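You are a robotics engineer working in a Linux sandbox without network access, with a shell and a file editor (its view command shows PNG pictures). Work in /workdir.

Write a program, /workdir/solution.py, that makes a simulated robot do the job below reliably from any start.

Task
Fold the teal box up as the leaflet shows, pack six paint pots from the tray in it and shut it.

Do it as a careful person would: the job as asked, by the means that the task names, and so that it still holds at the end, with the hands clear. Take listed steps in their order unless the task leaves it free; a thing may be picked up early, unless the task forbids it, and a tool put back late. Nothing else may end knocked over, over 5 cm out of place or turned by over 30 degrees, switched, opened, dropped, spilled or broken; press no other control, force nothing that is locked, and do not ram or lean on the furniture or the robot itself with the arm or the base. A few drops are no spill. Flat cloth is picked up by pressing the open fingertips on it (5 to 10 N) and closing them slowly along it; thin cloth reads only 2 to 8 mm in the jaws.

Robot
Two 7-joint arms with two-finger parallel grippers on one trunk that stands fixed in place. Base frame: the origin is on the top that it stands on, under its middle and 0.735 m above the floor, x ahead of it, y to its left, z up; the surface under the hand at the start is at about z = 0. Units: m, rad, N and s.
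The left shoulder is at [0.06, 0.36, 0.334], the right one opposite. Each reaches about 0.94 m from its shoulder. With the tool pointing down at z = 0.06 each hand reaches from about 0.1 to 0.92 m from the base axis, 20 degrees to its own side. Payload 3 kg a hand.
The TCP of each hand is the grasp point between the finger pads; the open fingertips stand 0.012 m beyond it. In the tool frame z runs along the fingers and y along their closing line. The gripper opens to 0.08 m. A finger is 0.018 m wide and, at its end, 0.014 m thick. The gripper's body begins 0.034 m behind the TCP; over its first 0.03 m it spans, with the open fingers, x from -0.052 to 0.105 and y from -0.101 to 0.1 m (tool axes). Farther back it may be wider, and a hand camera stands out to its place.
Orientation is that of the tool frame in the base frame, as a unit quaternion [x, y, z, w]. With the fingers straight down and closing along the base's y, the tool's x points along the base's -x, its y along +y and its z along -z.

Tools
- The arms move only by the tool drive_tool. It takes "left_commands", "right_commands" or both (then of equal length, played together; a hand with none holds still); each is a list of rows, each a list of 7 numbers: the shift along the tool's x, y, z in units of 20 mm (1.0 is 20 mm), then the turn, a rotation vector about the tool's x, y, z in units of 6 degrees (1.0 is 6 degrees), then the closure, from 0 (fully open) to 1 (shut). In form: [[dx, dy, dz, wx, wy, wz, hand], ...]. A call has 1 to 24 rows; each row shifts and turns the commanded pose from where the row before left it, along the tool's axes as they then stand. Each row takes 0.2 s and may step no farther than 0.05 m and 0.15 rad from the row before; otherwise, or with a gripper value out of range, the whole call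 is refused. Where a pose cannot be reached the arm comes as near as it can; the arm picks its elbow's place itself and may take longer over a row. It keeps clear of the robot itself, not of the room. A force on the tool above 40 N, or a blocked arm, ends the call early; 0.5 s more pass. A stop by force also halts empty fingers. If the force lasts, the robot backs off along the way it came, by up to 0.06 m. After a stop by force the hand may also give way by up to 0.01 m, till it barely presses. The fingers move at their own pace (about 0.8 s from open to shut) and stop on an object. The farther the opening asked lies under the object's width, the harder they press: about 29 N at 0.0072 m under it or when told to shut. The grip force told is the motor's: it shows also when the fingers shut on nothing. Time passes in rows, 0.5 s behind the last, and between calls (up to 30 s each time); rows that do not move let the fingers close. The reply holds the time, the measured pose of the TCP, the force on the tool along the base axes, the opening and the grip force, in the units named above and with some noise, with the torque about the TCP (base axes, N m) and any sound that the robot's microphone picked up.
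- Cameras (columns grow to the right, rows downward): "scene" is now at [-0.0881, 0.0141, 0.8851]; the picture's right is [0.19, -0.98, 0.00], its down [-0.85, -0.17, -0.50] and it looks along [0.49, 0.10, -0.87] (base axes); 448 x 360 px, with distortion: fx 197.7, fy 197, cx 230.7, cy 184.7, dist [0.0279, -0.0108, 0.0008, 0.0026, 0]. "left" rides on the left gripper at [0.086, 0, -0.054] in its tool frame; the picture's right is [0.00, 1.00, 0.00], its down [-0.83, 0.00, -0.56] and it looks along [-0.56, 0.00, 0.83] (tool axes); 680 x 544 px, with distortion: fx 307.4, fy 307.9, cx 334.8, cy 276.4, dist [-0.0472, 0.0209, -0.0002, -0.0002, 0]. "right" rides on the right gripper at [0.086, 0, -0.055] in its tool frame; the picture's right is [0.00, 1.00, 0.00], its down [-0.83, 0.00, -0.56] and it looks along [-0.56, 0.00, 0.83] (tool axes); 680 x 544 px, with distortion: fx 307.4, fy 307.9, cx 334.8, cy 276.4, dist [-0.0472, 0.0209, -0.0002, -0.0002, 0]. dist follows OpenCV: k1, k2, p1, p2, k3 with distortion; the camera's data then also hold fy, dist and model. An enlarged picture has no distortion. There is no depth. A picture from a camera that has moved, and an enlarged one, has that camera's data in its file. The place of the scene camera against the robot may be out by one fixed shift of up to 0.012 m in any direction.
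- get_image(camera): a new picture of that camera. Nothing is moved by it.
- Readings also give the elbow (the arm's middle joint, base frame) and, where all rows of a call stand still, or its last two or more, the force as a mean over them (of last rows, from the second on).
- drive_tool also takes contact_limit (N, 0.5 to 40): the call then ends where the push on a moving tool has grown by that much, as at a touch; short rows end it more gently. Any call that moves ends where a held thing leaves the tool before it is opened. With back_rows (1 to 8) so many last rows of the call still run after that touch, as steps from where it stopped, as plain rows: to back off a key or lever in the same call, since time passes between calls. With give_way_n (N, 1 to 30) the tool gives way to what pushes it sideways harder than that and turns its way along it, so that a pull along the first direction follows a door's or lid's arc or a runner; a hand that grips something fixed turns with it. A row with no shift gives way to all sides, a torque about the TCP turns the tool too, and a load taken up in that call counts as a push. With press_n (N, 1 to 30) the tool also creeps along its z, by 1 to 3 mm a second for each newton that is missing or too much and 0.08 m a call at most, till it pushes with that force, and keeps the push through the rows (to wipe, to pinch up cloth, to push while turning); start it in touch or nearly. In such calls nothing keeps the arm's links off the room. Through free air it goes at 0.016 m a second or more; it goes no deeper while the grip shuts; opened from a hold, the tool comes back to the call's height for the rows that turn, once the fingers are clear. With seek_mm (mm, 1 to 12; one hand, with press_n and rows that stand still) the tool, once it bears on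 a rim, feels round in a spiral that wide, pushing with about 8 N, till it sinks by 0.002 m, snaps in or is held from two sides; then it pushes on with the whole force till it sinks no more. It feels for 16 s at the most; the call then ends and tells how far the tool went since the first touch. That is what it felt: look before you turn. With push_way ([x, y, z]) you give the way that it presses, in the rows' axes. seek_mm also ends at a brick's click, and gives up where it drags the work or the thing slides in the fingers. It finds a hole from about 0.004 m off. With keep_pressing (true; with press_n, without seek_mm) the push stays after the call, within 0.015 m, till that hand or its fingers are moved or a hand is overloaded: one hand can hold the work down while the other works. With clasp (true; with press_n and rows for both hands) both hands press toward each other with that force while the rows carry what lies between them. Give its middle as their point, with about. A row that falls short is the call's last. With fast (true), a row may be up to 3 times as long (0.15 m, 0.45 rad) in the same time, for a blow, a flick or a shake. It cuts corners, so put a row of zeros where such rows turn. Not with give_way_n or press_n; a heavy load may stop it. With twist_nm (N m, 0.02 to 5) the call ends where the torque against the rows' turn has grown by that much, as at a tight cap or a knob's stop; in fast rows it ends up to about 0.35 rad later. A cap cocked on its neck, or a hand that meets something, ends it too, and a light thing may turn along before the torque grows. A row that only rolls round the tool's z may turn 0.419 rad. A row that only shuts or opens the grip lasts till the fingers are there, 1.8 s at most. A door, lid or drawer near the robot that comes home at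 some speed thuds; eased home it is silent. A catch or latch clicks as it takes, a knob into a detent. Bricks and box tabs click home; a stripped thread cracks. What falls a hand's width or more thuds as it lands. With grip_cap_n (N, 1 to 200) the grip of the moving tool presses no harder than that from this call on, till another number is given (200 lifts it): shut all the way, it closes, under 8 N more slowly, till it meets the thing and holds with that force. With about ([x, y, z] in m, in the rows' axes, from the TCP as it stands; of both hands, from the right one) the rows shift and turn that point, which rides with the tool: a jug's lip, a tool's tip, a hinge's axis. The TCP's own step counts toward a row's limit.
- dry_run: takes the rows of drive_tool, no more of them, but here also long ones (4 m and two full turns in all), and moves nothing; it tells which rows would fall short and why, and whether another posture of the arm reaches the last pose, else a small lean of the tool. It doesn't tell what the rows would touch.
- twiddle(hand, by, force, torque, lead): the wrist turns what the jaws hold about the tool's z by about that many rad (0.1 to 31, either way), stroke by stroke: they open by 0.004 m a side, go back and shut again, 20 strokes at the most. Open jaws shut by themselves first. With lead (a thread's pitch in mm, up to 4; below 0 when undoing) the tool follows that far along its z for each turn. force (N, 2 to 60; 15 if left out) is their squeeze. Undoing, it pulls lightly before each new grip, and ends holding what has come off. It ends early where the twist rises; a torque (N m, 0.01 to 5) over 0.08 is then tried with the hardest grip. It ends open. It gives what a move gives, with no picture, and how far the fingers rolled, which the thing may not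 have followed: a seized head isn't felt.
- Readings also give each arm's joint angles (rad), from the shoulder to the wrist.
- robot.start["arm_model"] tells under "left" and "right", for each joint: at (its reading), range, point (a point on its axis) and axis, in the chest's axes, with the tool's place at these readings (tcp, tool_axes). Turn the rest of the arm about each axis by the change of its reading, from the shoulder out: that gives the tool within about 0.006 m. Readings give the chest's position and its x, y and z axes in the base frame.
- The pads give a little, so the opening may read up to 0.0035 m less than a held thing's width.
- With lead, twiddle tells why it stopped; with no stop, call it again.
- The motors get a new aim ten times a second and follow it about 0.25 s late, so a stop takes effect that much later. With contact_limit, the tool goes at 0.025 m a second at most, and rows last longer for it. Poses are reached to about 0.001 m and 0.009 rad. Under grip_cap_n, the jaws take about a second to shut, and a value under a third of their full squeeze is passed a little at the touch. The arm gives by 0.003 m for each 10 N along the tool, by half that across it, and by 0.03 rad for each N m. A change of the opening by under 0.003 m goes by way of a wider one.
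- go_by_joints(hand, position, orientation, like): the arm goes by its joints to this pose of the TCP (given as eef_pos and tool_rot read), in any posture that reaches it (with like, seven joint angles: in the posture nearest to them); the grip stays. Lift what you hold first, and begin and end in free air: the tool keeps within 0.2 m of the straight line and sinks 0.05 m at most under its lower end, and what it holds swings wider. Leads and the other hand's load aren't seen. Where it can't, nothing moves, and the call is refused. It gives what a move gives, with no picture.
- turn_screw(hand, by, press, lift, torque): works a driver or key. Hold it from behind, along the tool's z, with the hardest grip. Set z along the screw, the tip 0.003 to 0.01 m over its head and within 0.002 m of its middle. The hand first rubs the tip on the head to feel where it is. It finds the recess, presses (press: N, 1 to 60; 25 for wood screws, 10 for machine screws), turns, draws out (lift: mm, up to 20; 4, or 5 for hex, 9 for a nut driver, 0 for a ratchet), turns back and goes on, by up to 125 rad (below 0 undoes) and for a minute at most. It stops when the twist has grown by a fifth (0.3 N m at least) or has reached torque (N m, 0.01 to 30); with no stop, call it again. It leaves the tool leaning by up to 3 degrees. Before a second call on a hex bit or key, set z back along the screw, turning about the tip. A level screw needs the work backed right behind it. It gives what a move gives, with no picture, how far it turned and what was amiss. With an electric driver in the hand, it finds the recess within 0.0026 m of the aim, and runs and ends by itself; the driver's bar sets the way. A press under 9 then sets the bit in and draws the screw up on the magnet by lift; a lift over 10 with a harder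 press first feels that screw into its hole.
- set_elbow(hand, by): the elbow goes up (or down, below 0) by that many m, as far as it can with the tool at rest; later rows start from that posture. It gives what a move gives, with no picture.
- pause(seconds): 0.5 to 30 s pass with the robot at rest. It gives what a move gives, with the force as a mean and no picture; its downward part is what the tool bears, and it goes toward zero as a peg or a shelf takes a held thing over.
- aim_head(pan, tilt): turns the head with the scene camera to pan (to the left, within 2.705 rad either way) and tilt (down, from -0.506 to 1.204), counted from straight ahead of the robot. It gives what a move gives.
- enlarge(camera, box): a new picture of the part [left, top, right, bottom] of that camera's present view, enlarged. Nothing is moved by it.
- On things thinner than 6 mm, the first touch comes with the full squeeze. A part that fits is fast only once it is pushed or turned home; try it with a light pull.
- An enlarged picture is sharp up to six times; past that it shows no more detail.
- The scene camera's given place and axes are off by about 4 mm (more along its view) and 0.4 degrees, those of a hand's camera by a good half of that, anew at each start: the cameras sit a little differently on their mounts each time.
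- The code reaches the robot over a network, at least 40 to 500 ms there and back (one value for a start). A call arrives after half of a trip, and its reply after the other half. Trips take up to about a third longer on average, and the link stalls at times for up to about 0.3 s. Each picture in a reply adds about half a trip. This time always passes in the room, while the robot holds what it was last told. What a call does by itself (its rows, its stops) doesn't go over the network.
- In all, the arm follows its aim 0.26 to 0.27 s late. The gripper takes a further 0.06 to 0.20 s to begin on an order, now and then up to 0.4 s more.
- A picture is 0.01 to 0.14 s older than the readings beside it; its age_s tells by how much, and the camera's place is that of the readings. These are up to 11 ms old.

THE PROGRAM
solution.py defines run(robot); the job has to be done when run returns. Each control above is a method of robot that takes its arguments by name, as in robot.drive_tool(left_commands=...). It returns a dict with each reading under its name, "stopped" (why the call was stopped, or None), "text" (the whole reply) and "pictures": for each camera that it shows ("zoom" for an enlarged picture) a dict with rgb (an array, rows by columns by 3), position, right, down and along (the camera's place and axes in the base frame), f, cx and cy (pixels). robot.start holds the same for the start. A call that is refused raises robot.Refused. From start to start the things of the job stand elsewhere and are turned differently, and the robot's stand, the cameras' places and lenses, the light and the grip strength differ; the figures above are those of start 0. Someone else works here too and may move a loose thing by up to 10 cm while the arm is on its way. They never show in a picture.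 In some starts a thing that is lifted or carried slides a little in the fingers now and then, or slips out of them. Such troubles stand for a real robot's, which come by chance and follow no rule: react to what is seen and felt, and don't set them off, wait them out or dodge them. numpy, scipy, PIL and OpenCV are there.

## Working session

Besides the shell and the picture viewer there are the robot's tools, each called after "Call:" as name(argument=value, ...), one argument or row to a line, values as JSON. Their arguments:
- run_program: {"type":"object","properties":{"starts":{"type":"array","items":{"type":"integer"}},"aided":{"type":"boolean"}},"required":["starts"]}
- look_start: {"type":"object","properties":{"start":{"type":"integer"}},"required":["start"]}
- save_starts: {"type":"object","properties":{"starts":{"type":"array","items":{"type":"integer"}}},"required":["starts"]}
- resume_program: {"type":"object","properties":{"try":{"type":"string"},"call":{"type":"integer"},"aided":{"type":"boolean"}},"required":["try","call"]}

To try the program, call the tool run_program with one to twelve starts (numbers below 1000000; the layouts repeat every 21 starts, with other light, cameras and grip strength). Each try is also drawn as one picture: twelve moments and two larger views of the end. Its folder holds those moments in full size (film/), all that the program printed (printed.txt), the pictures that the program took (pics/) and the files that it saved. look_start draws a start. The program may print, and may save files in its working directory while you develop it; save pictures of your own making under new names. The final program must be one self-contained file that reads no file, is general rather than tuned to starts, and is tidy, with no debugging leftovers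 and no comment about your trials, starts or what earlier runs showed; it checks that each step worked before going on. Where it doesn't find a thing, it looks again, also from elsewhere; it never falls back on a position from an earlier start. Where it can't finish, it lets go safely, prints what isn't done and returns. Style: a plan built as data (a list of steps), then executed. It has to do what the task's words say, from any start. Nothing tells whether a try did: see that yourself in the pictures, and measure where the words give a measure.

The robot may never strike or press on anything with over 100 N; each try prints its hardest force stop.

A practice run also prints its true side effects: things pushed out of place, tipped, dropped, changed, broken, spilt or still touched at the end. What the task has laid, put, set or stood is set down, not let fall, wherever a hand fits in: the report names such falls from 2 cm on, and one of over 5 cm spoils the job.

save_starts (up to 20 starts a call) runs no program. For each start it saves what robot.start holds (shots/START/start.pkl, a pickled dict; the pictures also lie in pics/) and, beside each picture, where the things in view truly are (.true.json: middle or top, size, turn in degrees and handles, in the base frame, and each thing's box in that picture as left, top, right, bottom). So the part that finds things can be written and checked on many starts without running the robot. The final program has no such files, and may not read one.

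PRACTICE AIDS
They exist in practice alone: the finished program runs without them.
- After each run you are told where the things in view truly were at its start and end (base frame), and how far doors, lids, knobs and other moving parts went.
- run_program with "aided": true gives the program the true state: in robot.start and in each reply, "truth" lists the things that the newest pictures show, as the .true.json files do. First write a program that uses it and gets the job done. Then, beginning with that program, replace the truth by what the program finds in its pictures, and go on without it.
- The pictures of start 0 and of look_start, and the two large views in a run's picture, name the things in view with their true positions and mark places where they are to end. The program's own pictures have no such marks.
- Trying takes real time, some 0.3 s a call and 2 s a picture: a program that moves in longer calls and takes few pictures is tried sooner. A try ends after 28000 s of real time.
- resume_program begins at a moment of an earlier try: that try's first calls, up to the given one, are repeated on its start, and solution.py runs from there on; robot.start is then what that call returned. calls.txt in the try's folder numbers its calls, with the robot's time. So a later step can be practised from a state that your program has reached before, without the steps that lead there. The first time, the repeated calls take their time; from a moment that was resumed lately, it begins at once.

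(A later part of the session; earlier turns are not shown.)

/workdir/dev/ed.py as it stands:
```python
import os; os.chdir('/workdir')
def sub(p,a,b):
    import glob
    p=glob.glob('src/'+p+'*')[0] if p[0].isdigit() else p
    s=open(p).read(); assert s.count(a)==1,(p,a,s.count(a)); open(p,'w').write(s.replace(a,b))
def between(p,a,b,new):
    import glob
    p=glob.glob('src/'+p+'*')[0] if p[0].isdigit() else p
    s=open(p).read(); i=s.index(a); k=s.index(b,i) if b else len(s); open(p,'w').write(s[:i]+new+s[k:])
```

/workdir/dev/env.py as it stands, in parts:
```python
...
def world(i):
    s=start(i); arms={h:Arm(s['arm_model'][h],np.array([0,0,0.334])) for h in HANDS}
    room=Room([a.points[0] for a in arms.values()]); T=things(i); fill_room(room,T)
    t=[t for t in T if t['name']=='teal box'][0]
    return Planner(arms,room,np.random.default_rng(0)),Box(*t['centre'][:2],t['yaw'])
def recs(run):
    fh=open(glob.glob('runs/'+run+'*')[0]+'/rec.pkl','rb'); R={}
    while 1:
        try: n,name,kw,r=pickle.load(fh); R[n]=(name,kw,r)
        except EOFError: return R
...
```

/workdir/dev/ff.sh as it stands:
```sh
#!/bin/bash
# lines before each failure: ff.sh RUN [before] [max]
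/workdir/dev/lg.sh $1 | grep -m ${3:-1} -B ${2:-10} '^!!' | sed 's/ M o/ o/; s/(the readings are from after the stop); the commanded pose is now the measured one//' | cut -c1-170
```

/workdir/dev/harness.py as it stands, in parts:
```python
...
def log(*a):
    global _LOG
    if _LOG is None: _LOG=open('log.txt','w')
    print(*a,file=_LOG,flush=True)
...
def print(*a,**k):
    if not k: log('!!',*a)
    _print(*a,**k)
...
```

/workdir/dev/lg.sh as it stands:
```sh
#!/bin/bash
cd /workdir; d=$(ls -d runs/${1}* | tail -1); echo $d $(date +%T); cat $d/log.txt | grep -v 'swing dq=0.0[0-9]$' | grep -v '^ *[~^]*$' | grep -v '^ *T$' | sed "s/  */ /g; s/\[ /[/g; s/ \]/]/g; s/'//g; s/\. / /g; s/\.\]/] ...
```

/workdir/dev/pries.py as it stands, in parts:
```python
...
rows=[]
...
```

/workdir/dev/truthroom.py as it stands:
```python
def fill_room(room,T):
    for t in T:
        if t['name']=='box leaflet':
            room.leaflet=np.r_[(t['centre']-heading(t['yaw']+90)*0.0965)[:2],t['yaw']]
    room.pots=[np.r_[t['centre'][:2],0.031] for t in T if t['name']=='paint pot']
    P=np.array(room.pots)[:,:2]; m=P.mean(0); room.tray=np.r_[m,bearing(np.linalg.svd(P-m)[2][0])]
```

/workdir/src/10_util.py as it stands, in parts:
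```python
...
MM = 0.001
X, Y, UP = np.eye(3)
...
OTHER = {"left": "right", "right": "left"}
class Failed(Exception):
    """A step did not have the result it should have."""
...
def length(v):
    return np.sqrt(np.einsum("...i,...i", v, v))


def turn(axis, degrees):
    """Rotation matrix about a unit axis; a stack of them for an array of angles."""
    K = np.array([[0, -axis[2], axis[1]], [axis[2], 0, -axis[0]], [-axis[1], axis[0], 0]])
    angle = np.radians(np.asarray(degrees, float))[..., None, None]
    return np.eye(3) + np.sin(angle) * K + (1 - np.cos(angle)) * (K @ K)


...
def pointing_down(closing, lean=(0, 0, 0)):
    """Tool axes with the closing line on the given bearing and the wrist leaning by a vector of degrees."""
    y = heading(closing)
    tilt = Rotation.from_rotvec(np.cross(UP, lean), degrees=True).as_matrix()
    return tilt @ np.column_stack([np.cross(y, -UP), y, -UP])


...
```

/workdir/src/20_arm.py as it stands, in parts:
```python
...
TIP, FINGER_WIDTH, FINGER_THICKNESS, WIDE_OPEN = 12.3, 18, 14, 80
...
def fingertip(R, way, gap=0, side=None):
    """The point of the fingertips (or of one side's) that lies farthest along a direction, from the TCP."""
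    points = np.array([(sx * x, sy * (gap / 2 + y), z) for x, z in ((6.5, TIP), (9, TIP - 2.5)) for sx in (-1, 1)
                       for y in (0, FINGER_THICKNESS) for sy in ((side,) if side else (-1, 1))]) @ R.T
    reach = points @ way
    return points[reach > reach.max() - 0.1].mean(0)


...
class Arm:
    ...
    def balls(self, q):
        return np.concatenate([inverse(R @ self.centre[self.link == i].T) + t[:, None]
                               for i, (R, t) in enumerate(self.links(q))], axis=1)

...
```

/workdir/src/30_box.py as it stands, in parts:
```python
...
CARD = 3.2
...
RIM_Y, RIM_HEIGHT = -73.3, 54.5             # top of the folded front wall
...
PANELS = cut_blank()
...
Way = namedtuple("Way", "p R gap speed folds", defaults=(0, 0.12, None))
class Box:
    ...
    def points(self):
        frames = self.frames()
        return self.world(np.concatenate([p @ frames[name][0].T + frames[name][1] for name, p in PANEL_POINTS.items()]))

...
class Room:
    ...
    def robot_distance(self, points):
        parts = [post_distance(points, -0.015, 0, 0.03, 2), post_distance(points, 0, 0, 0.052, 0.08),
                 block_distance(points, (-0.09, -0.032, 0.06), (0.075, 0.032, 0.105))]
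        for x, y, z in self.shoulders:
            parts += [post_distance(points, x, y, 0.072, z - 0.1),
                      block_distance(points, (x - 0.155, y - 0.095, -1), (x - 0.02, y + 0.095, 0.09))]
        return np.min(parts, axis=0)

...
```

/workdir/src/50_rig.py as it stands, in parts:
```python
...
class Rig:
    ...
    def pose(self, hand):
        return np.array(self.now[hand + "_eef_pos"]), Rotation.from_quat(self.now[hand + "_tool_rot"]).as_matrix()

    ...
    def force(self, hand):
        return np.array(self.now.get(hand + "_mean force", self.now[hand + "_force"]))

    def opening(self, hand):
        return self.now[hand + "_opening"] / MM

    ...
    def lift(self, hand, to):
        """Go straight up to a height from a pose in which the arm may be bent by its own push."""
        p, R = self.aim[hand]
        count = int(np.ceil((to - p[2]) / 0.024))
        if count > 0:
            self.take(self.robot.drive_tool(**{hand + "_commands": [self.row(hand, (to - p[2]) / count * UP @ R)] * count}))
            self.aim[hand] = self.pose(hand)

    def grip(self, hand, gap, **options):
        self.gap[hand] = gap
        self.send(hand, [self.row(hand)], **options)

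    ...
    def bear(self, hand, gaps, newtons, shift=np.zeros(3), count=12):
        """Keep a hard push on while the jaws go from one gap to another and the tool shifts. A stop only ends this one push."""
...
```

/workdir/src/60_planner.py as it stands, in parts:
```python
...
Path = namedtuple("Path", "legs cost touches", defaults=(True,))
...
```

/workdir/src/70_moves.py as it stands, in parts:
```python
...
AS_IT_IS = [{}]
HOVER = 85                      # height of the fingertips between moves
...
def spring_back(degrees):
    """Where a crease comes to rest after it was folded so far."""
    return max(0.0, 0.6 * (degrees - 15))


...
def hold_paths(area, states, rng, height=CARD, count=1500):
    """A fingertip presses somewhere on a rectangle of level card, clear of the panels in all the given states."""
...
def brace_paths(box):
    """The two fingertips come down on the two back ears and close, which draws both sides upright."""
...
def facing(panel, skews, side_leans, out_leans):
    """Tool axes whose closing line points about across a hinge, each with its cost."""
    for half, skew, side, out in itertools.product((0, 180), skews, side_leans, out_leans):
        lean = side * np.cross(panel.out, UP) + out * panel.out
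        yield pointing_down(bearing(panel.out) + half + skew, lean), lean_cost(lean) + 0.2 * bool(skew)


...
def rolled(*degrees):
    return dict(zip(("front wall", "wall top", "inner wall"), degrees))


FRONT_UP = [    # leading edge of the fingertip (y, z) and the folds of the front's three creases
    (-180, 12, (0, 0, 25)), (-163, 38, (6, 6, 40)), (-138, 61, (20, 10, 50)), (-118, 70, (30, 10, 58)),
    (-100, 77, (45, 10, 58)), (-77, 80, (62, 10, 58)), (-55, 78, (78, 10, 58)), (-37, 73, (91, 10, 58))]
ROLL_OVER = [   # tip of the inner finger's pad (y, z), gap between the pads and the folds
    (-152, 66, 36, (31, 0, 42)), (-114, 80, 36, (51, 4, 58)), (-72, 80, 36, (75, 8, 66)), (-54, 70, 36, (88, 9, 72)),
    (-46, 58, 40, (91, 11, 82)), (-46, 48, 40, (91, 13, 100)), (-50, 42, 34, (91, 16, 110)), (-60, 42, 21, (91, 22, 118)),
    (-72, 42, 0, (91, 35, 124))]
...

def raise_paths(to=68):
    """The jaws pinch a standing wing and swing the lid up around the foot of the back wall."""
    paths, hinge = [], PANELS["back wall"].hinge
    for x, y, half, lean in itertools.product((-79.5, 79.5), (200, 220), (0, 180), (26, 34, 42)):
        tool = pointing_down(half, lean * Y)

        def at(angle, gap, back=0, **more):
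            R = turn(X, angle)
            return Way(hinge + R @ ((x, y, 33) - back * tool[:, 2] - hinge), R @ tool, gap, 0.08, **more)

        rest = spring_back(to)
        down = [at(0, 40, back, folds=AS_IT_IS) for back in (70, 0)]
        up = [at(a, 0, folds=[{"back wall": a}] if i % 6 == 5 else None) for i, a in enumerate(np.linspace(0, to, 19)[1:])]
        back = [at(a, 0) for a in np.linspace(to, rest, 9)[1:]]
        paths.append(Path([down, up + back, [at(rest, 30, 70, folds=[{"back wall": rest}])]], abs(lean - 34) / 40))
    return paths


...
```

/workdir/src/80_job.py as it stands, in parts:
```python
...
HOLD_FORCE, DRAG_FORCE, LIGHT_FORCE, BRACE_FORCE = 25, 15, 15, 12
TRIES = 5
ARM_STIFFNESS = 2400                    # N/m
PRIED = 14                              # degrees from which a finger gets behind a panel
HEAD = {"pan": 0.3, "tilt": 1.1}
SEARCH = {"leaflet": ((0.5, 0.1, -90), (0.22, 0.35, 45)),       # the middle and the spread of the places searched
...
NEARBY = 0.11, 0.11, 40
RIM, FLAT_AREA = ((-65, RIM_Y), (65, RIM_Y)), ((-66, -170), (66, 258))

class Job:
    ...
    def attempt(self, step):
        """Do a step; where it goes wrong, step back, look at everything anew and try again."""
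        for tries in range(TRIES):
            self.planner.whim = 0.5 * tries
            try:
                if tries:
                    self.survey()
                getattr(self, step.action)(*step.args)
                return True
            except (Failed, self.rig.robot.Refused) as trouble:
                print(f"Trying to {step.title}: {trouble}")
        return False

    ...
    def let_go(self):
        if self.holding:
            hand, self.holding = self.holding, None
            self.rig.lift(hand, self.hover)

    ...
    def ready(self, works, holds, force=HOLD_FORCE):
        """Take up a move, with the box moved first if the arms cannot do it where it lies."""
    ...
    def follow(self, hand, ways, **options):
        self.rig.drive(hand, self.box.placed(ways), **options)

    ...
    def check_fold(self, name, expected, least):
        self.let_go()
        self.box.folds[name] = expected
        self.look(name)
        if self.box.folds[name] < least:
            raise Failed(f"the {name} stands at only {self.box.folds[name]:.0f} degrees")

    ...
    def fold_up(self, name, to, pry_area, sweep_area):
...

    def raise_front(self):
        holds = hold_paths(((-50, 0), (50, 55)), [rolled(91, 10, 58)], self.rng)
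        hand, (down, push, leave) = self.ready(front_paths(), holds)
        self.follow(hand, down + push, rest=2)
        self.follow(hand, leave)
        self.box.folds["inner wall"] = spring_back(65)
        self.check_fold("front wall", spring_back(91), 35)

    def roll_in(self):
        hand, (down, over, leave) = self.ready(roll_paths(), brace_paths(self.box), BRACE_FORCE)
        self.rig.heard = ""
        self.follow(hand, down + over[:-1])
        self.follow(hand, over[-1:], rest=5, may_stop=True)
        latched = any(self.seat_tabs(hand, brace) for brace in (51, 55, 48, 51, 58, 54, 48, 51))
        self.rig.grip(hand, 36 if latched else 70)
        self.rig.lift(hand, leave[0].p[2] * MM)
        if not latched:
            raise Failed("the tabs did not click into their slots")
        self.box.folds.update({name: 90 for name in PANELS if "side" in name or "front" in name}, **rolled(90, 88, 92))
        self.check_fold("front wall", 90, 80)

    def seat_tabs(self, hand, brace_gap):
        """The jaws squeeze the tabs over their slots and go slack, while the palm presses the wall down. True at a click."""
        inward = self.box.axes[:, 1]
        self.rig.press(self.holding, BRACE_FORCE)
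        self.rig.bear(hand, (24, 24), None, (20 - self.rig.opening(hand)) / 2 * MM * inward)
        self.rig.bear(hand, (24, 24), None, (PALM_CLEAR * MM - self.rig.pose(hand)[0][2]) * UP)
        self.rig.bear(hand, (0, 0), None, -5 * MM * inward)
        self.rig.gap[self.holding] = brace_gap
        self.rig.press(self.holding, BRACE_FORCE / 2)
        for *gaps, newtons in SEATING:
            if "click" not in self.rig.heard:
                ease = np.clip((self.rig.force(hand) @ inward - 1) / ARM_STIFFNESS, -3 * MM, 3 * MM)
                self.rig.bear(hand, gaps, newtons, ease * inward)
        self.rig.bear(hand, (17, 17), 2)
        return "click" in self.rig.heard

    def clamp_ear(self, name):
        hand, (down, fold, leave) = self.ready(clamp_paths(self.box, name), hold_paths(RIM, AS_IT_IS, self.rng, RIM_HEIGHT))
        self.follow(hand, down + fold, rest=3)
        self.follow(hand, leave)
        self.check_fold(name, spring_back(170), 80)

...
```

```bash
cd /workdir; cat > dev/fronts.py <<'EOF'
exec(open('/workdir/dev/env.py').read())
for d in sorted(sum((glob.glob('runs/%s_*'%a) for a in sys.argv[1:]),[])):
    if not os.path.exists(d+'/states.txt'): continue
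    S=[eval(l) for l in open(d+'/states.txt')]
    if len(S)<13: continue
    R=recs(d[5:]); out=[]; F={}; k=0
    for n in sorted(R):
        name,kw,r=R[n]
        if not isinstance(r,dict): continue
        for t in r.get('truth') or []:
            if 'now' in t: F[t['name'][9:]]=t['now']
        if n>=S[11][0] and k<8:
            s=np.array([F.get(x,0) for x in ('front wall','wall top','inner wall')])
            if not out or abs(s-out[-1]).max()>4: out.append(s)
        if n>S[12][0] and name=='drive_tool' and (k or kw.get('press_n')==12): k+=2
    print(d[-2:],*['%d/%d/%d'%tuple(s) for s in out])
EOF
python3 dev/fronts.py 075 089; python3 dev/latch.py 089_start56 22
```

```text
21 0/0/18 69/12/58 96/9/52 46/1/29 90/11/51 86/10/125 90/11/140
24 0/1/16 81/10/36 98/14/41 48/3/21 90/19/45 88/71/54 90/87/73
25 0/0/20 69/12/57 96/9/52 47/1/29 90/12/50 87/11/125 90/13/140
30 0/0/19 82/7/38 98/11/46 48/1/24 90/14/49 87/65/66 90/73/95
31 0/0/18 82/7/36 98/12/43 48/1/22 90/16/46 86/72/52 90/93/58
32 0/0/20 80/8/43 97/11/50 48/1/27 90/12/50 88/22/111 90/22/136
34 0/0/20 83/7/36 98/12/44 48/1/22 90/15/45 85/77/52 90/97/60
38 0/0/20 67/12/60 95/9/51 46/1/29 90/11/50 88/8/125
39 0/0/20 82/8/37 97/12/44 48/1/22 90/17/45 88/72/51 90/94/64
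40 0/0/17 81/8/35 98/12/42 48/2/22 90/18/45 88/75/52 90/87/74
42 0/0/19 64/12/64 91/9/58 44/1/32 90/9/51 85/7/126 90/8/141
43 0/0/19 64/12/66 91/9/59 45/1/33 90/8/52 85/9/125 90/8/141
44 0/0/21 61/12/67 87/10/64 42/1/34 90/7/52 87/8/125 90/9/141
45 0/0/19 84/7/33 98/13/43 48/1/21 90/20/44 88/80/47 90/94/63
47 0/6/12 52/45/38 75/45/37 36/22/18 14/76/28 19/103/33
48 0/0/18 86/6/30 98/12/43 49/1/21 90/19/44 87/77/49 90/95/61
50 0/0/24 67/12/61 94/9/54 46/1/30 90/10/51 86/9/119 90/8/141
52 0/0/19 69/12/56 95/9/51 46/1/28 90/11/50 86/12/122 90/10/140
54 0/0/20 79/8/39 98/12/44 48/1/23 90/17/47 87/72/58 90/90/69
55 0/0/20 81/8/39 97/12/46 48/1/24 90/14/48 87/68/59 90/82/81
56 0/0/20 62/12/66 89/9/60 43/1/33 90/8/51 85/8/121 90/8/141
58 0/0/19 64/12/63 90/10/58 44/1/32 90/9/51 87/8/128 90/10/141
402 l p12 0 89.9 55.3 F2 11 o40.0 g0 | 43.4 1.4 S34.3 90.0 90.2 72 72  
403 r p -1 -82.9 87.1 F-2 2 o35.5 g0 | 90.5 8.1 S59.4 90.0 90.2 90 90  
404 r p -0 -71.1 58.2 F-1 8 o22.4 g3 | 85.4 8.9 S129.9 90.0 90.2 90 90  
405 r p -0 -71.7 58.5 F-0 9 o10.3 g27 | 90.6 8.4 S150.1 90.0 90.2 90 90  
406 l p12 0 92.0 53.9 F3 11 o40.0 g0 | 90.6 8.5 S150.2 90.0 90.2 90 90  
407 r p -0 -68.0 54.7 F-1 3 o24.3 g3 | 87.1 5.9 S132.2 90.0 90.2 90 90  
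408 r p -1 -63.9 46.3 F-1 -0 o24.8 g2 | 90.2 6.9 S147.0 90.0 90.2 90 90  STOP
409 r p -1 -69.1 46.2 F-3 0 o13.9 g27 | 90.7 32.5 S165.1 90.0 90.2 90 90  
410 l p6.0 1 95.5 55.1 F7 6 o48.5 g0 | 90.6 42.2 S170.6 90.0 90.2 90 90  
411 r p -1 -68.6 46.7 F2 0 o17.4 g2 | 90.0 26.7 S157.1 90.0 90.2 90 90  
412 r p5 -0 -69.2 40.8 F-2 3 o17.4 g2 | 90.3 27.3 S159.2 90.0 90.2 90 90  
413 r p3 -0 -71.2 40.5 F-4 3 o11.7 g15 | 90.6 43.2 S171.0 90.0 90.2 90 90  
414 r p30 1 -73.1 23.0 F-10 29 o10.0 g14 | 90.5 56.2 S177.6 90.0 90.2 90 90  
415 r p30 1 -72.6 21.8 F-2 28 o11.4 g5 | 89.7 69.7 S177.2 90.0 90.2 90 90  
416 r p30 1 -72.3 21.7 F-1 30 o17.4 g0 | 89.7 70.2 S177.1 90.0 90.2 90 90  
417 r p16 2 -73.6 21.7 F5 15 o10.3 g14 | 89.8 69.4 S178.6 90.0 90.2 90 90  
418 r p30 2 -74.0 21.7 F-4 31 o9.3 g12 | 89.9 69.6 S179.9 90.0 90.2 90 90  
419 r p30 2 -73.7 21.6 F2 30 o10.1 g4 | 89.9 69.5 S178.6 90.0 90.2 90 90  
420 r p2 1 -75.8 22.4 F3 4 o17.6 g1 | 89.8 67.6 S177.1 90.0 90.2 90 90  
421 l p12 -1 97.3 56.0 F-0 10 o51.0 g0 | 89.9 67.2 S177.2 90.0 90.2 90 90  
422 r p 1 -75.7 22.7 F0 4 o24.5 g0 | 89.7 64.3 S172.3 90.0 90.2 90 90  
423 r p 1 -75.1 26.1 F1 0 o24.9 g1 | 89.6 60.3 S171.5 90.0 90.2 90 90  
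```

```bash
cd /workdir; python3 dev/latch.py 089_start56 80 22 | grep -E ' (p30|p16|p6.0) ' | sed 's/ 90.0 90.2 90 90//; s/ r / /'; dev/lg.sh 089_start56 | grep '^408' | cut -c1-200;  python3 dev/latch.py 089_start54 80 10 | grep -E ' (p30|p16|p6.0|p3) ' | sed 's/ 90 90//; s/ r / /'
```

```text
425 l p6.0 1 104.4 54.8 F-0 6 o54.8 g0 | 90.5 60.3 S179.5  
429 p30 1 -73.5 22.9 F-8 28 o8.9 g17 | 90.5 60.7 S179.5  
430 p30 1 -72.8 21.9 F-2 30 o10.5 g1 | 90.2 67.9 S178.2  
431 p30 1 -72.9 21.7 F1 29 o16.7 g1 | 89.7 70.2 S174.2  
432 p16 1 -73.7 21.9 F5 16 o9.0 g13 | 90.0 69.5 S180.0  
433 p30 0 -73.6 21.9 F-3 31 o9.0 g14 | 90.0 69.5 S180.0  
434 p30 0 -73.4 21.8 F1 29 o10.8 g1 | 89.9 69.5 S178.4  
440 l p6.0 -1 113.6 50.3 F0 4 o48.4 g0 | 90.4 62.2 S179.7  
444 p30 -0 -73.1 22.8 F-9 31 o9.0 g18 | 90.5 60.7 S179.5  
445 p30 0 -73.3 21.7 F-3 31 o9.3 g11 | 90.0 69.6 S180.1  
446 p30 -1 -73.1 21.7 F-2 29 o17.0 g0 | 89.8 69.8 S178.5  
447 p16 -1 -73.9 21.8 F8 15 o9.1 g18 | 90.0 69.3 S180.0  
448 p30 -1 -73.9 21.8 F-3 30 o9.1 g17 | 90.0 69.3 S180.0  
449 p30 -0 -73.9 21.8 F-1 29 o22.5 g0 | 89.9 70.2 S178.7  
455 l p6.0 0 120.6 48.8 F-2 6 o51.2 g0 | 90.5 60.1 S179.5  
459 p30 0 -73.7 22.7 F-7 29 o8.9 g18 | 90.5 60.9 S179.5  
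460 p30 1 -72.8 21.6 F-1 29 o11.3 g4 | 89.9 69.6 S177.2  
461 p30 1 -73.1 21.6 F1 29 o17.2 g0 | 89.7 70.3 S177.2  
462 p16 1 -72.9 21.9 F6 17 o9.2 g12 | 90.0 69.7 S180.1  
463 p30 1 -73.9 21.9 F-5 29 o9.2 g12 | 90.0 69.7 S180.0  
464 p30 1 -73.6 21.9 F1 30 o10.6 g2 | 89.9 69.5 S178.6  
470 l p6.0 1 129.8 38.2 F0 -0 o57.8 g0 | 90.5 60.9 S179.6  
474 p30 2 -73.3 22.4 F-8 27 o9.3 g12 | 90.3 64.3 S179.8  
475 p30 2 -72.0 21.8 F-1 30 o11.2 g3 | 90.2 69.3 S177.3  
476 p30 2 -72.7 21.8 F1 31 o17.3 g0 | 89.7 70.3 S177.2  
477 p16 2 -73.7 21.8 F1 16 o9.3 g14 | 90.0 70.2 S180.0  
478 p30 2 -73.5 21.8 F-4 29 o9.3 g14 | 89.9 70.8 S180.1  
479 p30 2 -73.3 20.3 F1 30 o10.2 g1 | 89.5 85.1 S180.4 click, click 
408 t588 r [-0.5 -65.7 46.3] F [1 -0.6 -0.5] M o24.8 h4 stopped in row 12 (right hand): the force on the tool passed its limit at 43 N (the readings are from after the stop); the commanded pose is now
448 p3 1 -70.5 44.6 F-2 3 o14.3 g23 | 90.3 79.6 S165.3 89.3 88.9  
449 p30 1 -70.3 44.5 F-10 30 o14.2 g23 | 90.5 78.9 S165.4 89.3 88.9  
450 p30 1 -70.3 42.9 F-1 28 o14.6 g19 | 90.4 78.8 S165.7 89.3 88.9  
451 p30 1 -68.6 20.9 F-9 31 o19.7 g8 | 89.0 80.0 S167.2 89.3 88.9  
452 p16 2 -69.0 20.8 F2 16 o18.6 g27 | 88.8 78.6 S168.3 89.3 88.9  
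453 p30 2 -69.2 20.9 F-5 29 o17.7 g25 | 88.9 77.5 S169.0 89.3 88.9  
454 p30 2 -69.7 21.2 F1 30 o16.9 g24 | 88.9 76.6 S169.6 89.3 88.9  
460 l p6.0 -1 113.2 51.9 F3 7 o54.6 g0 | 90.0 70.7 S180.1 89.3 88.9  
463 p3 3 -73.5 20.8 F-2 3 o9.1 g19 | 89.6 81.5 S180.4 89.3 88.9 click, click 
```

```bash
cd /workdir
python3 - <<'EOF'
exec(open('/workdir/dev/ed.py').read())
between('70','ROLL_OVER = [','def raise_paths','''ROLL_OVER = [   # tip of the inner finger's pad (y, z), gap between the pads, outward lean of the hand and the folds
    (-152, 64, 46, 14, (45, 1, 28)), (-112, 73, 58, 28, (55, 6, 50)), (-72, 73, 58, 38, (80, 9, 55)),
    (-58, 69, 47, 38, (88, 9, 62)), (-46, 58, 40, 28, (90, 11, 82)), (-46, 48, 38, 10, (90, 13, 100)),
    (-50, 42, 34, 0, (90, 16, 110)), (-60, 42, 21, 0, (90, 22, 118)), (-72, 42, 0, 0, (90, 35, 124))]
PALM_CLEAR = 27.5   # height of the grasp point at which the palm is still just over the rolled wall
SEATING = [         # the gap between the pads at first and at last, and the palm's push
    (17, 17, None), (17, 17, 5), (6, 6, 3), (6, 6, 30), (6, 10, 30), (17, 17, 30), (6, 6, 16), (6, 6, 30), (6, 10, 30)]


def front_paths(dip):
    """A fingertip gets behind the raised inner wall, pushes the whole front up against the ears and then dips."""
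    paths = []
    for (R, cost), x in itertools.product(facing(PANELS["front wall"], (0, 90), (0, -15, 15), (0, 12, 24)), (-15, 0, 15)):
        def at(y, z, **more):
            return Way(np.array([x, y, z]) - fingertip(R, Y - UP), R, **more)

        down = [at(-196, z, folds=AS_IT_IS) for z in (HOVER, 10)]
        push = [at(y, z, speed=0.05, folds=[rolled(*folds)] if i % 2 else None) for i, (y, z, folds) in enumerate(FRONT_UP)]
        push.append(push[-1]._replace(p=push[-1].p - dip * UP, folds=None))
        paths.append(Path([down, push, [at(-70, 84, speed=0.07), at(-140, 84, speed=0.07), at(-150, 115, folds=AS_IT_IS)]], cost))
    return paths


def roll_paths():
    """One finger pushes the inner wall over the ears and down, while the other, lower one backs the front wall."""
    paths = []
    for half, x in itertools.product((90, 270), (-12, 0, 12)):
        def at(y, z, gap, lean=0, **more):
            R = pointing_down(half, -lean * Y)
            return Way(np.array([x, y, z]) - gap / 2 * turn(X, lean) @ Y - TIP * R[:, 2], R, gap, **more)

        down = [at(-185, z, 36, folds=AS_IT_IS) for z in (110, 56)]
        over = [at(*row, speed=0.04 if i < 3 else 0.02, folds=[rolled(*folds)] if i in (2, 3, 6) else None)
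                for i, (*row, folds) in enumerate(ROLL_OVER)]
        paths.append(Path([down, over, [at(-55, HOVER, 36, folds=[rolled(90, 88, 92)])]], abs(x) / 100))
    return paths


''')
between('80','    def raise_front(self):','    def clamp_ear(self, name):','''    def raise_front(self):
        if self.box.folds["wall top"] + self.box.folds["inner wall"] > 70:
            return self.fold_up("front wall", 92, BASE_AREA, BASE_AREA)
        for dip in (0, 10, 16):
            if self.box.folds["front wall"] < STEEP:
                holds = hold_paths(BASE_AREA, [rolled(91, 10, 58)], self.rng)
                hand, (down, push, leave) = self.ready(front_paths(dip), holds)
                self.follow(hand, down + push, rest=2)
                self.follow(hand, leave)
                self.box.folds["inner wall"] = spring_back(65)
                self.check_fold("front wall", spring_back(91), PRIED)

    def roll_in(self):
        if self.box.folds["front wall"] < STEEP - 4:
            self.raise_front()
        hand, (down, over, leave) = self.ready(roll_paths(), brace_paths(self.box), BRACE_FORCE)
        self.rig.heard = ""
        self.follow(hand, down + over[:-1])
        self.follow(hand, over[-1:], rest=5, may_stop=True)
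        latched = self.rig.opening(hand) > 2 * CARD and any(self.seat_tabs(hand) for _ in range(TRIES))
        self.rig.grip(hand, 36 if latched else 70)
        self.rig.lift(hand, leave[0].p[2] * MM)
        if not latched:
            raise Failed("the tabs did not click into their slots")
        self.box.folds.update({name: 90 for name in PANELS if "side" in name or "front" in name}, **rolled(90, 88, 92))
        self.check_fold("front wall", 90, 80)

    def seat_tabs(self, hand):
        """The jaws squeeze the tabs over their slots and go slack, while the palm presses the wall down. True at a click."""
        inward = self.box.axes[:, 1]
        self.rig.bear(hand, (30, 30), None, (26 - self.rig.opening(hand)) / 2 * MM * inward)
        for _ in range(3):
            miss = PALM_CLEAR * MM - self.rig.pose(hand)[0][2]
            if abs(miss) > 1.5 * MM:
                self.rig.bear(hand, (30, 30), None, miss * UP)
        self.rig.bear(hand, (0, 0), None, -8 * MM * inward)
        self.let_go()                       # braced sides lean in under the wall's top and would block it
        for *gaps, newtons in SEATING:
            if "click" not in self.rig.heard:
                ease = np.clip((self.rig.force(hand) @ inward - 1) / ARM_STIFFNESS, -3 * MM, 3 * MM)
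                self.rig.bear(hand, gaps, newtons, ease * inward)
        self.rig.bear(hand, (17, 17), 2)
        return "click" in self.rig.heard

''')
sub('80','''RIM, FLAT_AREA = ((-65, RIM_Y), (65, RIM_Y)), ((-66, -170), (66, 258))''','''RIM, FLAT_AREA, BASE_AREA = ((-65, RIM_Y), (65, RIM_Y)), ((-66, -170), (66, 258)), ((-50, 0), (50, 55))''')
sub('80','''HEAD = {''','''STEEP = 42                              # degrees from which the front ears slide down the front wall
HEAD = {''')
EOF
for s in 42 43 45 48 52 54 56 58; do echo "#### $s"; dev/ff.sh 089_start$s 4 4 | grep -v '^--' | grep -v 'shut' | cut -c1-135 | sed 's/ t[0-9]* / /; s/: the force on the tool passed.*//; s/Trying to //' | head -22; done 2>&1 | head -90
```

```text
#### 42
179 r [156 -54.9 15.2] F [0.1 0.5 2.1] o0.0 h25
180 r [156 -54.9 15.2] F [0.4 0.3 2.6] o0.0 h26
181 r [156 -54.9 15.2] F [-0.3 -0.1 5] o0.0 h25
182 r [148.5 -55.4 15] F [0 -2.9 1.6] o0.2 h2 stopped in row 5 (right hand)
!! fold up the right side: stopped in row 5 (right hand)
485 l [-132.8 227.8 15] F [-18.2 2.6 2.3] o0.0 h25
486 l [-129.5 225.6 97.7] F [0.7 -0.2 0.2] o0.0 h26
487 r [90.2 217 97] F [-0.3 -0.2 0.5] o79.8 h0
 V490 a0.90 n250 d0.7 [166 122 -73] e[-0.3 0.8 0.1] WT=88(+10) IW=92(-9) LLW=9 
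!! fold up the left wing: the left lid wing stands at only 9 degrees
512 l [-142.9 214.6 18.6] F [-1.2 -0.3 0.1] o0.0 h24
513 l [-142.7 214.2 15.7] F [-0.6 -0.7 0.1] o0.0 h24
514 l [-143.1 214.6 15.1] F [0 0 2.4] o0.0 h25
515 l [-139.3 215.2 15.1] F [1.3 0.5 -0.6] o1.6 h4 stopped in row 4 (left hand)
!! fold up the left wing: stopped in row 4 (left hand)
538 l [-142.6 229.2 18.4] F [-0.3 -0.5 -0.6] o0.0 h24
539 l [-142.6 229.6 15.4] F [0.3 0.6 -0.5] o0.0 h24
540 l [-142.9 229.7 15.1] F [-0.5 0 2.9] o0.0 h24
541 l [-137.8 230.6 15.4] F [0.5 -1 -1] o0.0 h5 stopped in row 4 (left hand)
!! fold up the left wing: stopped in row 4 (left hand)
#### 43
558 r [36.1 118.7 22.7] F [-0.3 -3.8 9.8] o77.4 h0
559 l [-63.8 224.5 24.6] F [-1.7 -2.4 3.9] o0.1 h24
560 l [-62.7 224.7 21.9] F [-1.7 -1.8 2.7] o0.1 h24
561 l [-103.8 224.5 48.7] F [-0.4 0.1 0.2] o0.1 h24 left hand out of reach, approached as far as the arm can: row 6 (row 6: joint
!! fold up the left wing: the left hand fell short of its aim
582 r [19.5 133.1 18.2] F [0 -4 10.5] o77.7 h-0
583 l [-62.8 224.7 21.5] F [-1.2 -1.1 3.5] o0.1 h24
584 l [-62.8 224.7 21.4] F [-0.8 -0.6 3] o0.1 h24
585 l [-104.3 224.6 48.9] F [-0 -0.2 0.5] o0.1 h24 left hand out of reach, approached as far as the arm can: row 6 (row 6: joint 
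!! fold up the left wing: the left hand fell short of its aim
#### 45
762 l [-123.5 -309.8 95.1] F [0.2 -0.3 0.1] o59.4 h-0
 V765 a0.90 n190 d1.1 [310 125 -3] e[1.7 1.1 -0.1] 
 pots True [[-123, -311], [-85, -370], [-28, -334], [-5, -1], [-50, 1], [-27, 35]] [0.9 1.3 0.9 0.1 1.1 0.9]
767 l [-122.8 -311 83.5] F [0.6 0.1 0.1] o59.4 h0 left hand out of reach, approached as far as the arm can: row 3 (row 3: the arm
!! pack pot 4: the left hand fell short of its aim
 opt l c1.03 p[-123 -309] cam-130 lean[-0 -0] gap38
 V785 a0.89 n191 d1.1 [310 125 -3] e[1.6 1.1 -0.1] 
 pots True [[-123, -311], [-85, -370], [-28, -333], [-51, 1], [-28, 35], [-5, -1]] [0.8 1.3 1 0.2 0.2 0.8]
787 l [-122.9 -310.8 82.6] F [0 -0.4 0.9] o59.4 h-0 left hand out of reach, approached as far as the arm can: row 3 (row 3: the a
!! pack pot 4: the left hand fell short of its aim
889 r [-90.7 -68.3 71.4] F [-0.2 0.8 0.1] o0.1 h-0
890 r [-90.8 -68.3 68.1] F [0.7 -1 7.7] o0.1 h-0
891 l [41.9 112.2 192.5] F [-0.3 0.7 0.3] o79.7 h11
892 l [41.5 -14.2 171.2] F [-0.5 0.7 0.9] o79.7 h4 stopped in row 14 (right hand)
#### 48
331 r [0.4 -194 13.7] F [-1.2 -13.8 4.3] o0.1 h24
332 r [-0.4 -188.1 96.9] F [0 -0.7 0.6] o0.1 h24
333 l [29.4 137.5 104] F [0.8 -1 -0.7] o79.7 h0
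 V336 a0.79 n294 d0.5 [354 202 -2] e[-0 -0.2 -0.1] IW=13(-5) 
!! lift the edge of the inner wall: the inner wall stands at only 13 degrees
446 r [143.1 199.9 15.2] F [0.5 -0.1 1.4] o0.0 h26
447 r [143.1 199.9 15.2] F [0.3 0.5 1.5] o0.0 h26
448 r [143.1 199.9 15.2] F [0.2 -0.9 3.6] o0.0 h26
449 r [139.7 199.5 14.9] F [-1.4 -4.5 7.5] o5.3 h5 stopped in row 4 (right hand)
!! fold up the right wing: stopped in row 4 (right hand)
#### 52
361 r [0.4 -194.1 12.7] F [-0.5 -15.6 8] o0.0 h26
362 r [-0.3 -189.2 96.4] F [-0.2 -0.2 -0.4] o0.0 h25
363 l [7.4 103.8 94.8] F [0.1 0.5 0.6] o0.0 h0
 V366 a0.86 n245 d0.4 [295 205 -0] e[-0 0.4 0.1] IW=14(-6) 
!! lift the edge of the inner wall: the inner wall stands at only 14 degrees
513 l [80.4 97.2 190.3] F [0.2 -0 -0.2] o0.1 h0
 V515 UNSURE a0.89 n233 d0.8 [162 138 -57] e[-0.1 0.5 0.1] RLW=7(+3) 
 opt r c0.48 p[-0 57] cam180 lean[-0 -0] gap0
 V522 a0.82 n286 d0.7 [162 138 -57] e[0 0.4 0.2] RLW=6 
!! fold up the right wing: the right lid wing stands at only 6 degrees
599 r [49.9 109 19.2] F [1.9 -4.3 12.8] o77.4 h-0
600 l [-57 229.7 22.7] F [-0.4 0.6 3.9] o0.1 h24
601 l [-56.3 229.5 20.5] F [-1.7 -0.4 2.5] o0.1 h24
602 l [-97.8 229.4 49.4] F [-0.1 0.2 0.3] o0.1 h24 left hand out of reach, approached as far as the arm can: row 6 (row 6: joint 
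!! fold up the left wing: the left hand fell short of its aim
#### 54
216 r [-11.4 -80 23.5] F [-0.4 -4.4 12.1] o77.9 h0
217 l [155.8 53.5 19] F [-0 -0.6 -0.6] o0.2 h24
218 l [156.3 54.5 15.1] F [-3.9 3.3 15.5] o0.2 h24
219 l [156.1 54.4 15.1] F [-0.4 0.2 0.4] o2.5 h5 stopped in row 1 (left hand)
!! fold up the right side: stopped in row 1 (left hand)
#### 56
339 r [-0.4 -202.4 13.8] F [0.5 -0.4 0.7] o0.3 h25
340 r [-0.3 -202.6 13.6] F [0.8 -0.8 0] o0.3 h25
341 r [-0.4 -202.4 12.8] F [-0.8 -0 0.5] o0.3 h25
342 r [0 -201.6 12.3] F [-0.2 0.3 0.8] o0.3 h4 stopped in row 2 (right hand)
!! lift the edge of the inner wall: stopped in row 2 (right hand)
#### 58
90 r [48.8 192.7 89.8] F [0.6 0.6 -0.3] o79.9 h0
 V92 a0.91 n307 d0.4 [175 208 -62] e[1 0.1 0] 
 opt r c0.39 p[102 5] cam3 lean[7 0] gap80
```

```bash
cd /workdir; cat dev/pries.py | head -30; python3 - <<'EOF'
exec(open('/workdir/dev/env.py').read())
R=recs('089_start45'); print([l for l in R[767][2]['text'].split('\n') if 'reach' in l], R[767][2]['right_eef_pos'])
R=recs('089_start43'); print([l for l in R[561][2]['text'].split('\n') if 'reach' in l],R[559][2]['left_joint angles'],R[561][2]['left_joint angles'])
EOF
```

```text
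import re,glob,sys,numpy as np
rows=[]
for d in sorted(glob.glob('/workdir/runs/%s*/log.txt'%sys.argv[1])):
    L=[re.sub(r'\s+',' ',l).replace('[ ','[').replace(' ]',']').strip() for l in open(d)]
    for i,l in enumerate(L):
        m=re.match(r'opt (\w) c\S+ p\[(\S+) (\S+)\] cam(\S+) lean\[(\S+) (\S+)\] gap0',l)
        if not m: continue
        h=m[1]; seq=[]; res=None
        for k in L[i+1:i+40]:
            if k.startswith(('opt','==','!!')): break
            q=re.match(r'(\d+) t\d+ %s \[(.*?)\] F \[(.*?)\]'%h,k)
            if q: seq.append((np.array(q[2].split(),float),np.array(q[3].split(),float),q[1]))
            if k.startswith('V') and len(seq)>3 and res is None: res=k
        if len(seq)<4 or not res or seq[-3][0][2]>17 or seq[-4][0][2]>21: continue
        x,y=float(m[2]),float(m[3]); name='IW' if y<-190 else 'FLAP' if y>320 else ('L' if x<0 else 'R')+('LW' if y>150 else 'S'); ax=1 if name in('IW','FLAP') else 0
        a=re.search(r' %s=(-?\d+)'%name,res); e=re.search(r' e\[(.*?)\]',res); e=float(e[1].split()[ax])*np.sign((x,y)[ax]) if e else 0
        lean=np.hypot(float(m[5]),float(m[6])); z0=12.3+(0 if lean<5 else 1.25 if lean<20 else 1.6)
        low,b=seq[-3],seq[-2]
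        rows.append((name,int(a[1]) if a else -9,d.split('start')[1].split('/')[0],h,'l%.0f'%lean,'e%.1f'%e,'z%.1f>%.1f'%(low[0][2]-z0,b[0][2]-z0),'in%.1f'%abs(b[0][ax]-low[0][ax]),'F%.0f/%.0f'%(abs(b[1][ax]),b[1][2])))
rows.sort()
for n in sorted({r[0] for r in rows}): print(n,' | '.join(' '.join(map(str,r[1:])) for r in rows if r[0]==n))
["left hand out of reach, approached as far as the arm can: row 3 (row 3: the arm would meet the robot's body; short by 0.01 m and 0.0 rad)"] [0.3603, -0.4802, 0.3099]
['left hand out of reach, approached as far as the arm can: row 6 (row 6: joint 4 at its end (1 is at the shoulder); short by 0.015 m and 0.0 rad)'] [-0.183, 0.276, -0.333, 2.925, -1.114, -0.103, -0.607] [-0.703, 0.108, 0.014, 3.033, -1.196, 0.0, -0.707]
```

```bash
cd /workdir; python3 - <<'EOF'
s=open('/workdir/dev/pries.py').read()
s=s[:s.index("        rows.append(")]+'''        rows.append((name,int(a[1]) if a else -9,d.split('start')[1].split('/')[0],h,round(lean),e,low[0][2],low[1][2],b[0][2],abs(b[0][ax]-low[0][ax]),abs(b[1][ax]),b[1][2]))
import collections
for l in (0,15,28):
    X=[r for r in rows if abs(r[4]-l)<6]; A=np.array([r[5:] for r in X])
    if not X: continue
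    print('lean',l,len(X),'z',np.percentile(A[:,1],[0,25,50,75,100]).round(1),'touch z',sorted(A[A[:,2]>1.5,1].tolist()),'bite z',np.percentile(A[:,3],[0,25,50,75,100]).round(1),'F',np.percentile(A[:,5],[0,25,50,75,100]).round(0))
for n in sorted({r[0] for r in rows}): print(n,sorted(r[1] for r in rows if r[0]==n))
for r in rows:
    if r[1]<(12 if r[0]=='IW' else 17): print(*r[:5],'e%.1f z%.1f fz%.1f > z%.1f in%.1f F%.0f/%.0f'%r[5:])
'''
s=s.replace("runs/%s*/log.txt'%sys.argv[1]","runs/%s_*/log.txt'%sys.argv[1]")
open('/workdir/dev/pries.py','w').write(s)
EOF
python3 dev/pries.py '0[78][59]'
```

```text
lean 0 44 z [12.5 12.8 12.9 13.4 14. ] touch z [13.8] bite z [12.3 12.8 13.2 13.4 96.6] F [ 0. 15. 16. 17. 20.]
lean 15 67 z [14.1 14.2 14.4 14.6 15.4] touch z [14.1, 14.2, 15.4] bite z [14.2 14.6 15.  15.4 97.9] F [ 0.  9. 10. 12. 18.]
lean 28 18 z [14.8 15.  15.1 15.1 15.3] touch z [14.8, 15.0, 15.0, 15.0, 15.1, 15.1, 15.2, 15.2, 15.2, 15.3] bite z [15.  15.1 15.2 15.8 16.8] F [ 8. 10. 12. 14. 22.]
FLAP [6, 23, 23, 23, 23, 23, 23, 24, 24, 24, 24, 24, 24, 25, 25, 25]
IW [2, 3, 13, 14, 14, 15, 16, 16, 16, 16, 16, 17, 17, 17, 17, 17, 17, 18, 18, 18, 19, 19, 20, 20, 20, 22]
LLW [9, 10, 20, 21, 21, 21, 21, 21, 22, 22, 22, 22, 23, 23, 23, 23, 24, 24, 28]
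LS [21, 22, 22, 22, 22, 22, 22, 22, 22, 22, 23, 23, 23, 23, 23, 23, 23, 23, 23, 23, 23, 24, 24, 24]
RLW [-3, 19, 19, 20, 20, 20, 20, 21, 21, 21, 21, 22, 23, 23, 23, 23, 23, 23, 24, 25]
RS [22, 22, 22, 22, 22, 22, 22, 22, 22, 23, 23, 23, 23, 23, 23, 23, 23, 23, 23, 23, 24, 24, 24, 24]
LLW 10 21 l 0 e0.0 z13.5 fz0.8 > z13.4 in10.1 F19/4
IW 3 28 r 0 e-1.1 z13.8 fz5.9 > z96.6 in6.6 F0/-0
IW 2 36 r 0 e1.7 z12.8 fz0.0 > z14.0 in9.8 F14/4
FLAP 6 38 l 27 e1.6 z15.1 fz2.8 > z15.2 in8.8 F17/2
LLW 9 42 l 15 e0.3 z14.4 fz0.3 > z15.0 in10.5 F18/2
RLW -3 52 r 15 e0.1 z15.4 fz5.1 > z97.9 in6.0 F0/-0
```

```bash
cd /workdir; python3 - <<'EOF'
exec(open('/workdir/dev/env.py').read())
pl,_=world(3)
for d in glob.glob('runs/0[678]*'):
    if not os.path.exists(d+'/log.txt') or "robot's body" not in open(d+'/log.txt').read(): continue
    R=recs(d[5:])
    for n,(name,kw,r) in R.items():
        if name=='drive_tool' and isinstance(r,dict) and "robot's body" in r['text']:
            h='left' if 'left_commands' in kw else 'right'; q=np.array([r[h+'_joint angles']]); B=pl.arms[h].balls(q)[0]; o=pl.arms[OTHER[h]].points[0]
            dd=(pl.room.robot_distance(B)-pl.radius); dd[~pl.moving]=1; k=dd.argmin(); k0=np.argmax(pl.arms[h].link==6)
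            print(d[5:],n,h,np.round(r[h+'_eef_pos'],3),'ball',k-k0,B[k],'%.3f'%dd[k],'axis',length((B[k0:k0+7]-o)[:,:2]),'arms %.3f'%pl.between(B[None],pl.arms[OTHER[h]].balls(np.array([r[OTHER[h]+'_joint angles']])))[0,0])
EOF
```

```text
075_start24 584 left [0.248 0.46  0.082] ball 0 [0.179 0.487 0.149] 0.069 axis [0.855 0.848 0.841 0.837 0.834 0.809 0.932] arms 0.073
089_start45 767 left [ 0.169 -0.178  0.084] ball 6 [ 0.105 -0.245  0.149] 0.024 axis [0.208 0.207 0.212 0.223 0.239 0.244 0.123] arms 0.036
089_start45 787 left [ 0.169 -0.178  0.083] ball 6 [ 0.105 -0.244  0.148] 0.025 axis [0.208 0.207 0.212 0.223 0.24  0.244 0.124] arms 0.037
067_start22 119 right [0.083 0.206 0.065] ball 6 [0.098 0.255 0.166] 0.013 axis [0.171 0.174 0.184 0.201 0.223 0.209 0.112] arms 0.052
067_start22 140 right [0.083 0.206 0.064] ball 6 [0.098 0.254 0.165] 0.014 axis [0.172 0.175 0.185 0.202 0.223 0.21  0.113] arms 0.047
067_start22 161 right [0.082 0.206 0.064] ball 6 [0.098 0.255 0.164] 0.013 axis [0.171 0.174 0.184 0.201 0.222 0.209 0.112] arms 0.037
065_start14 595 left [ 0.116 -0.243  0.092] ball 5 [ 0.114 -0.247  0.163] 0.028 axis [0.187 0.168 0.156 0.152 0.157 0.125 0.238] arms 0.042
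065_start14 610 left [ 0.116 -0.244  0.093] ball 5 [ 0.112 -0.247  0.163] 0.027 axis [0.187 0.168 0.155 0.151 0.156 0.124 0.237] arms 0.042
```

```bash
cd /workdir; python3 - <<'EOF'
exec(open('/workdir/dev/env.py').read())
for d in sorted(glob.glob('runs/089_*')+glob.glob('runs/075_*')):
    R=recs(d[5:]); last={}; out=[]; pots=[]
    for n in sorted(R):
        name,kw,r=R[n]
        if not isinstance(r,dict): continue
        for t in r.get('truth') or []:
            k=t['name']
            if k in('teal box','tray','box leaflet'):
                p=np.array(t['centre'])
                if k in last and length(p-last[k][1])>0.008:
                    mv=[m for m in range(last[k][0]+1,n+1) if m in R and R[m][0]=='drive_tool']
                    if k!='teal box' or not mv: out.append((k,n,name,np.round(p-last[k][1],3).tolist()))
                last[k]=(n,p)
            if k=='paint pot' and t['centre'][2]<0.02 and 'teal box' in last and length(np.array(t['centre'])-last['teal box'][1])>0.1:
                p=np.array(t['centre'])
                if all(length(p-q)>0.008 for q in pots):
                    pots.append(p)
                    if len(pots)>6: out.append(('pot',n,name))
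    print(d[5:],out[:4])
EOF
```

```text
075_start21 []
075_start24 []
075_start25 []
075_start28 []
075_start30 [('pot', 630, 'go_by_joints')]
075_start31 []
075_start32 []
075_start34 []
075_start36 []
075_start38 []
075_start39 []
075_start40 []
089_start42 [('teal box', 949, 'go_by_joints', [0.199, 0.138, 0.115]), ('teal box', 950, 'go_by_joints', [-0.055, 0.188, -0.043]), ('pot', 950, 'go_by_joints'), ('pot', 950, 'go_by_joints')]
089_start43 []
089_start44 [('teal box', 853, 'go_by_joints', [-0.033, -0.002, 0.0]), ('teal box', 934, 'go_by_joints', [-0.008, -0.083, 0.0])]
089_start45 []
089_start47 []
089_start48 []
089_start50 []
089_start52 []
089_start54 []
089_start55 [('teal box', 937, 'go_by_joints', [-0.013, 0.012, 0.0]), ('teal box', 938, 'go_by_joints', [0.003, 0.009, 0.0]), ('teal box', 974, 'go_by_joints', [0.039, 0.01, 0.0]), ('box leaflet', 1055, 'go_by_joints', [0.012, -0.005, 0.0])]
089_start56 []
089_start58 []
```

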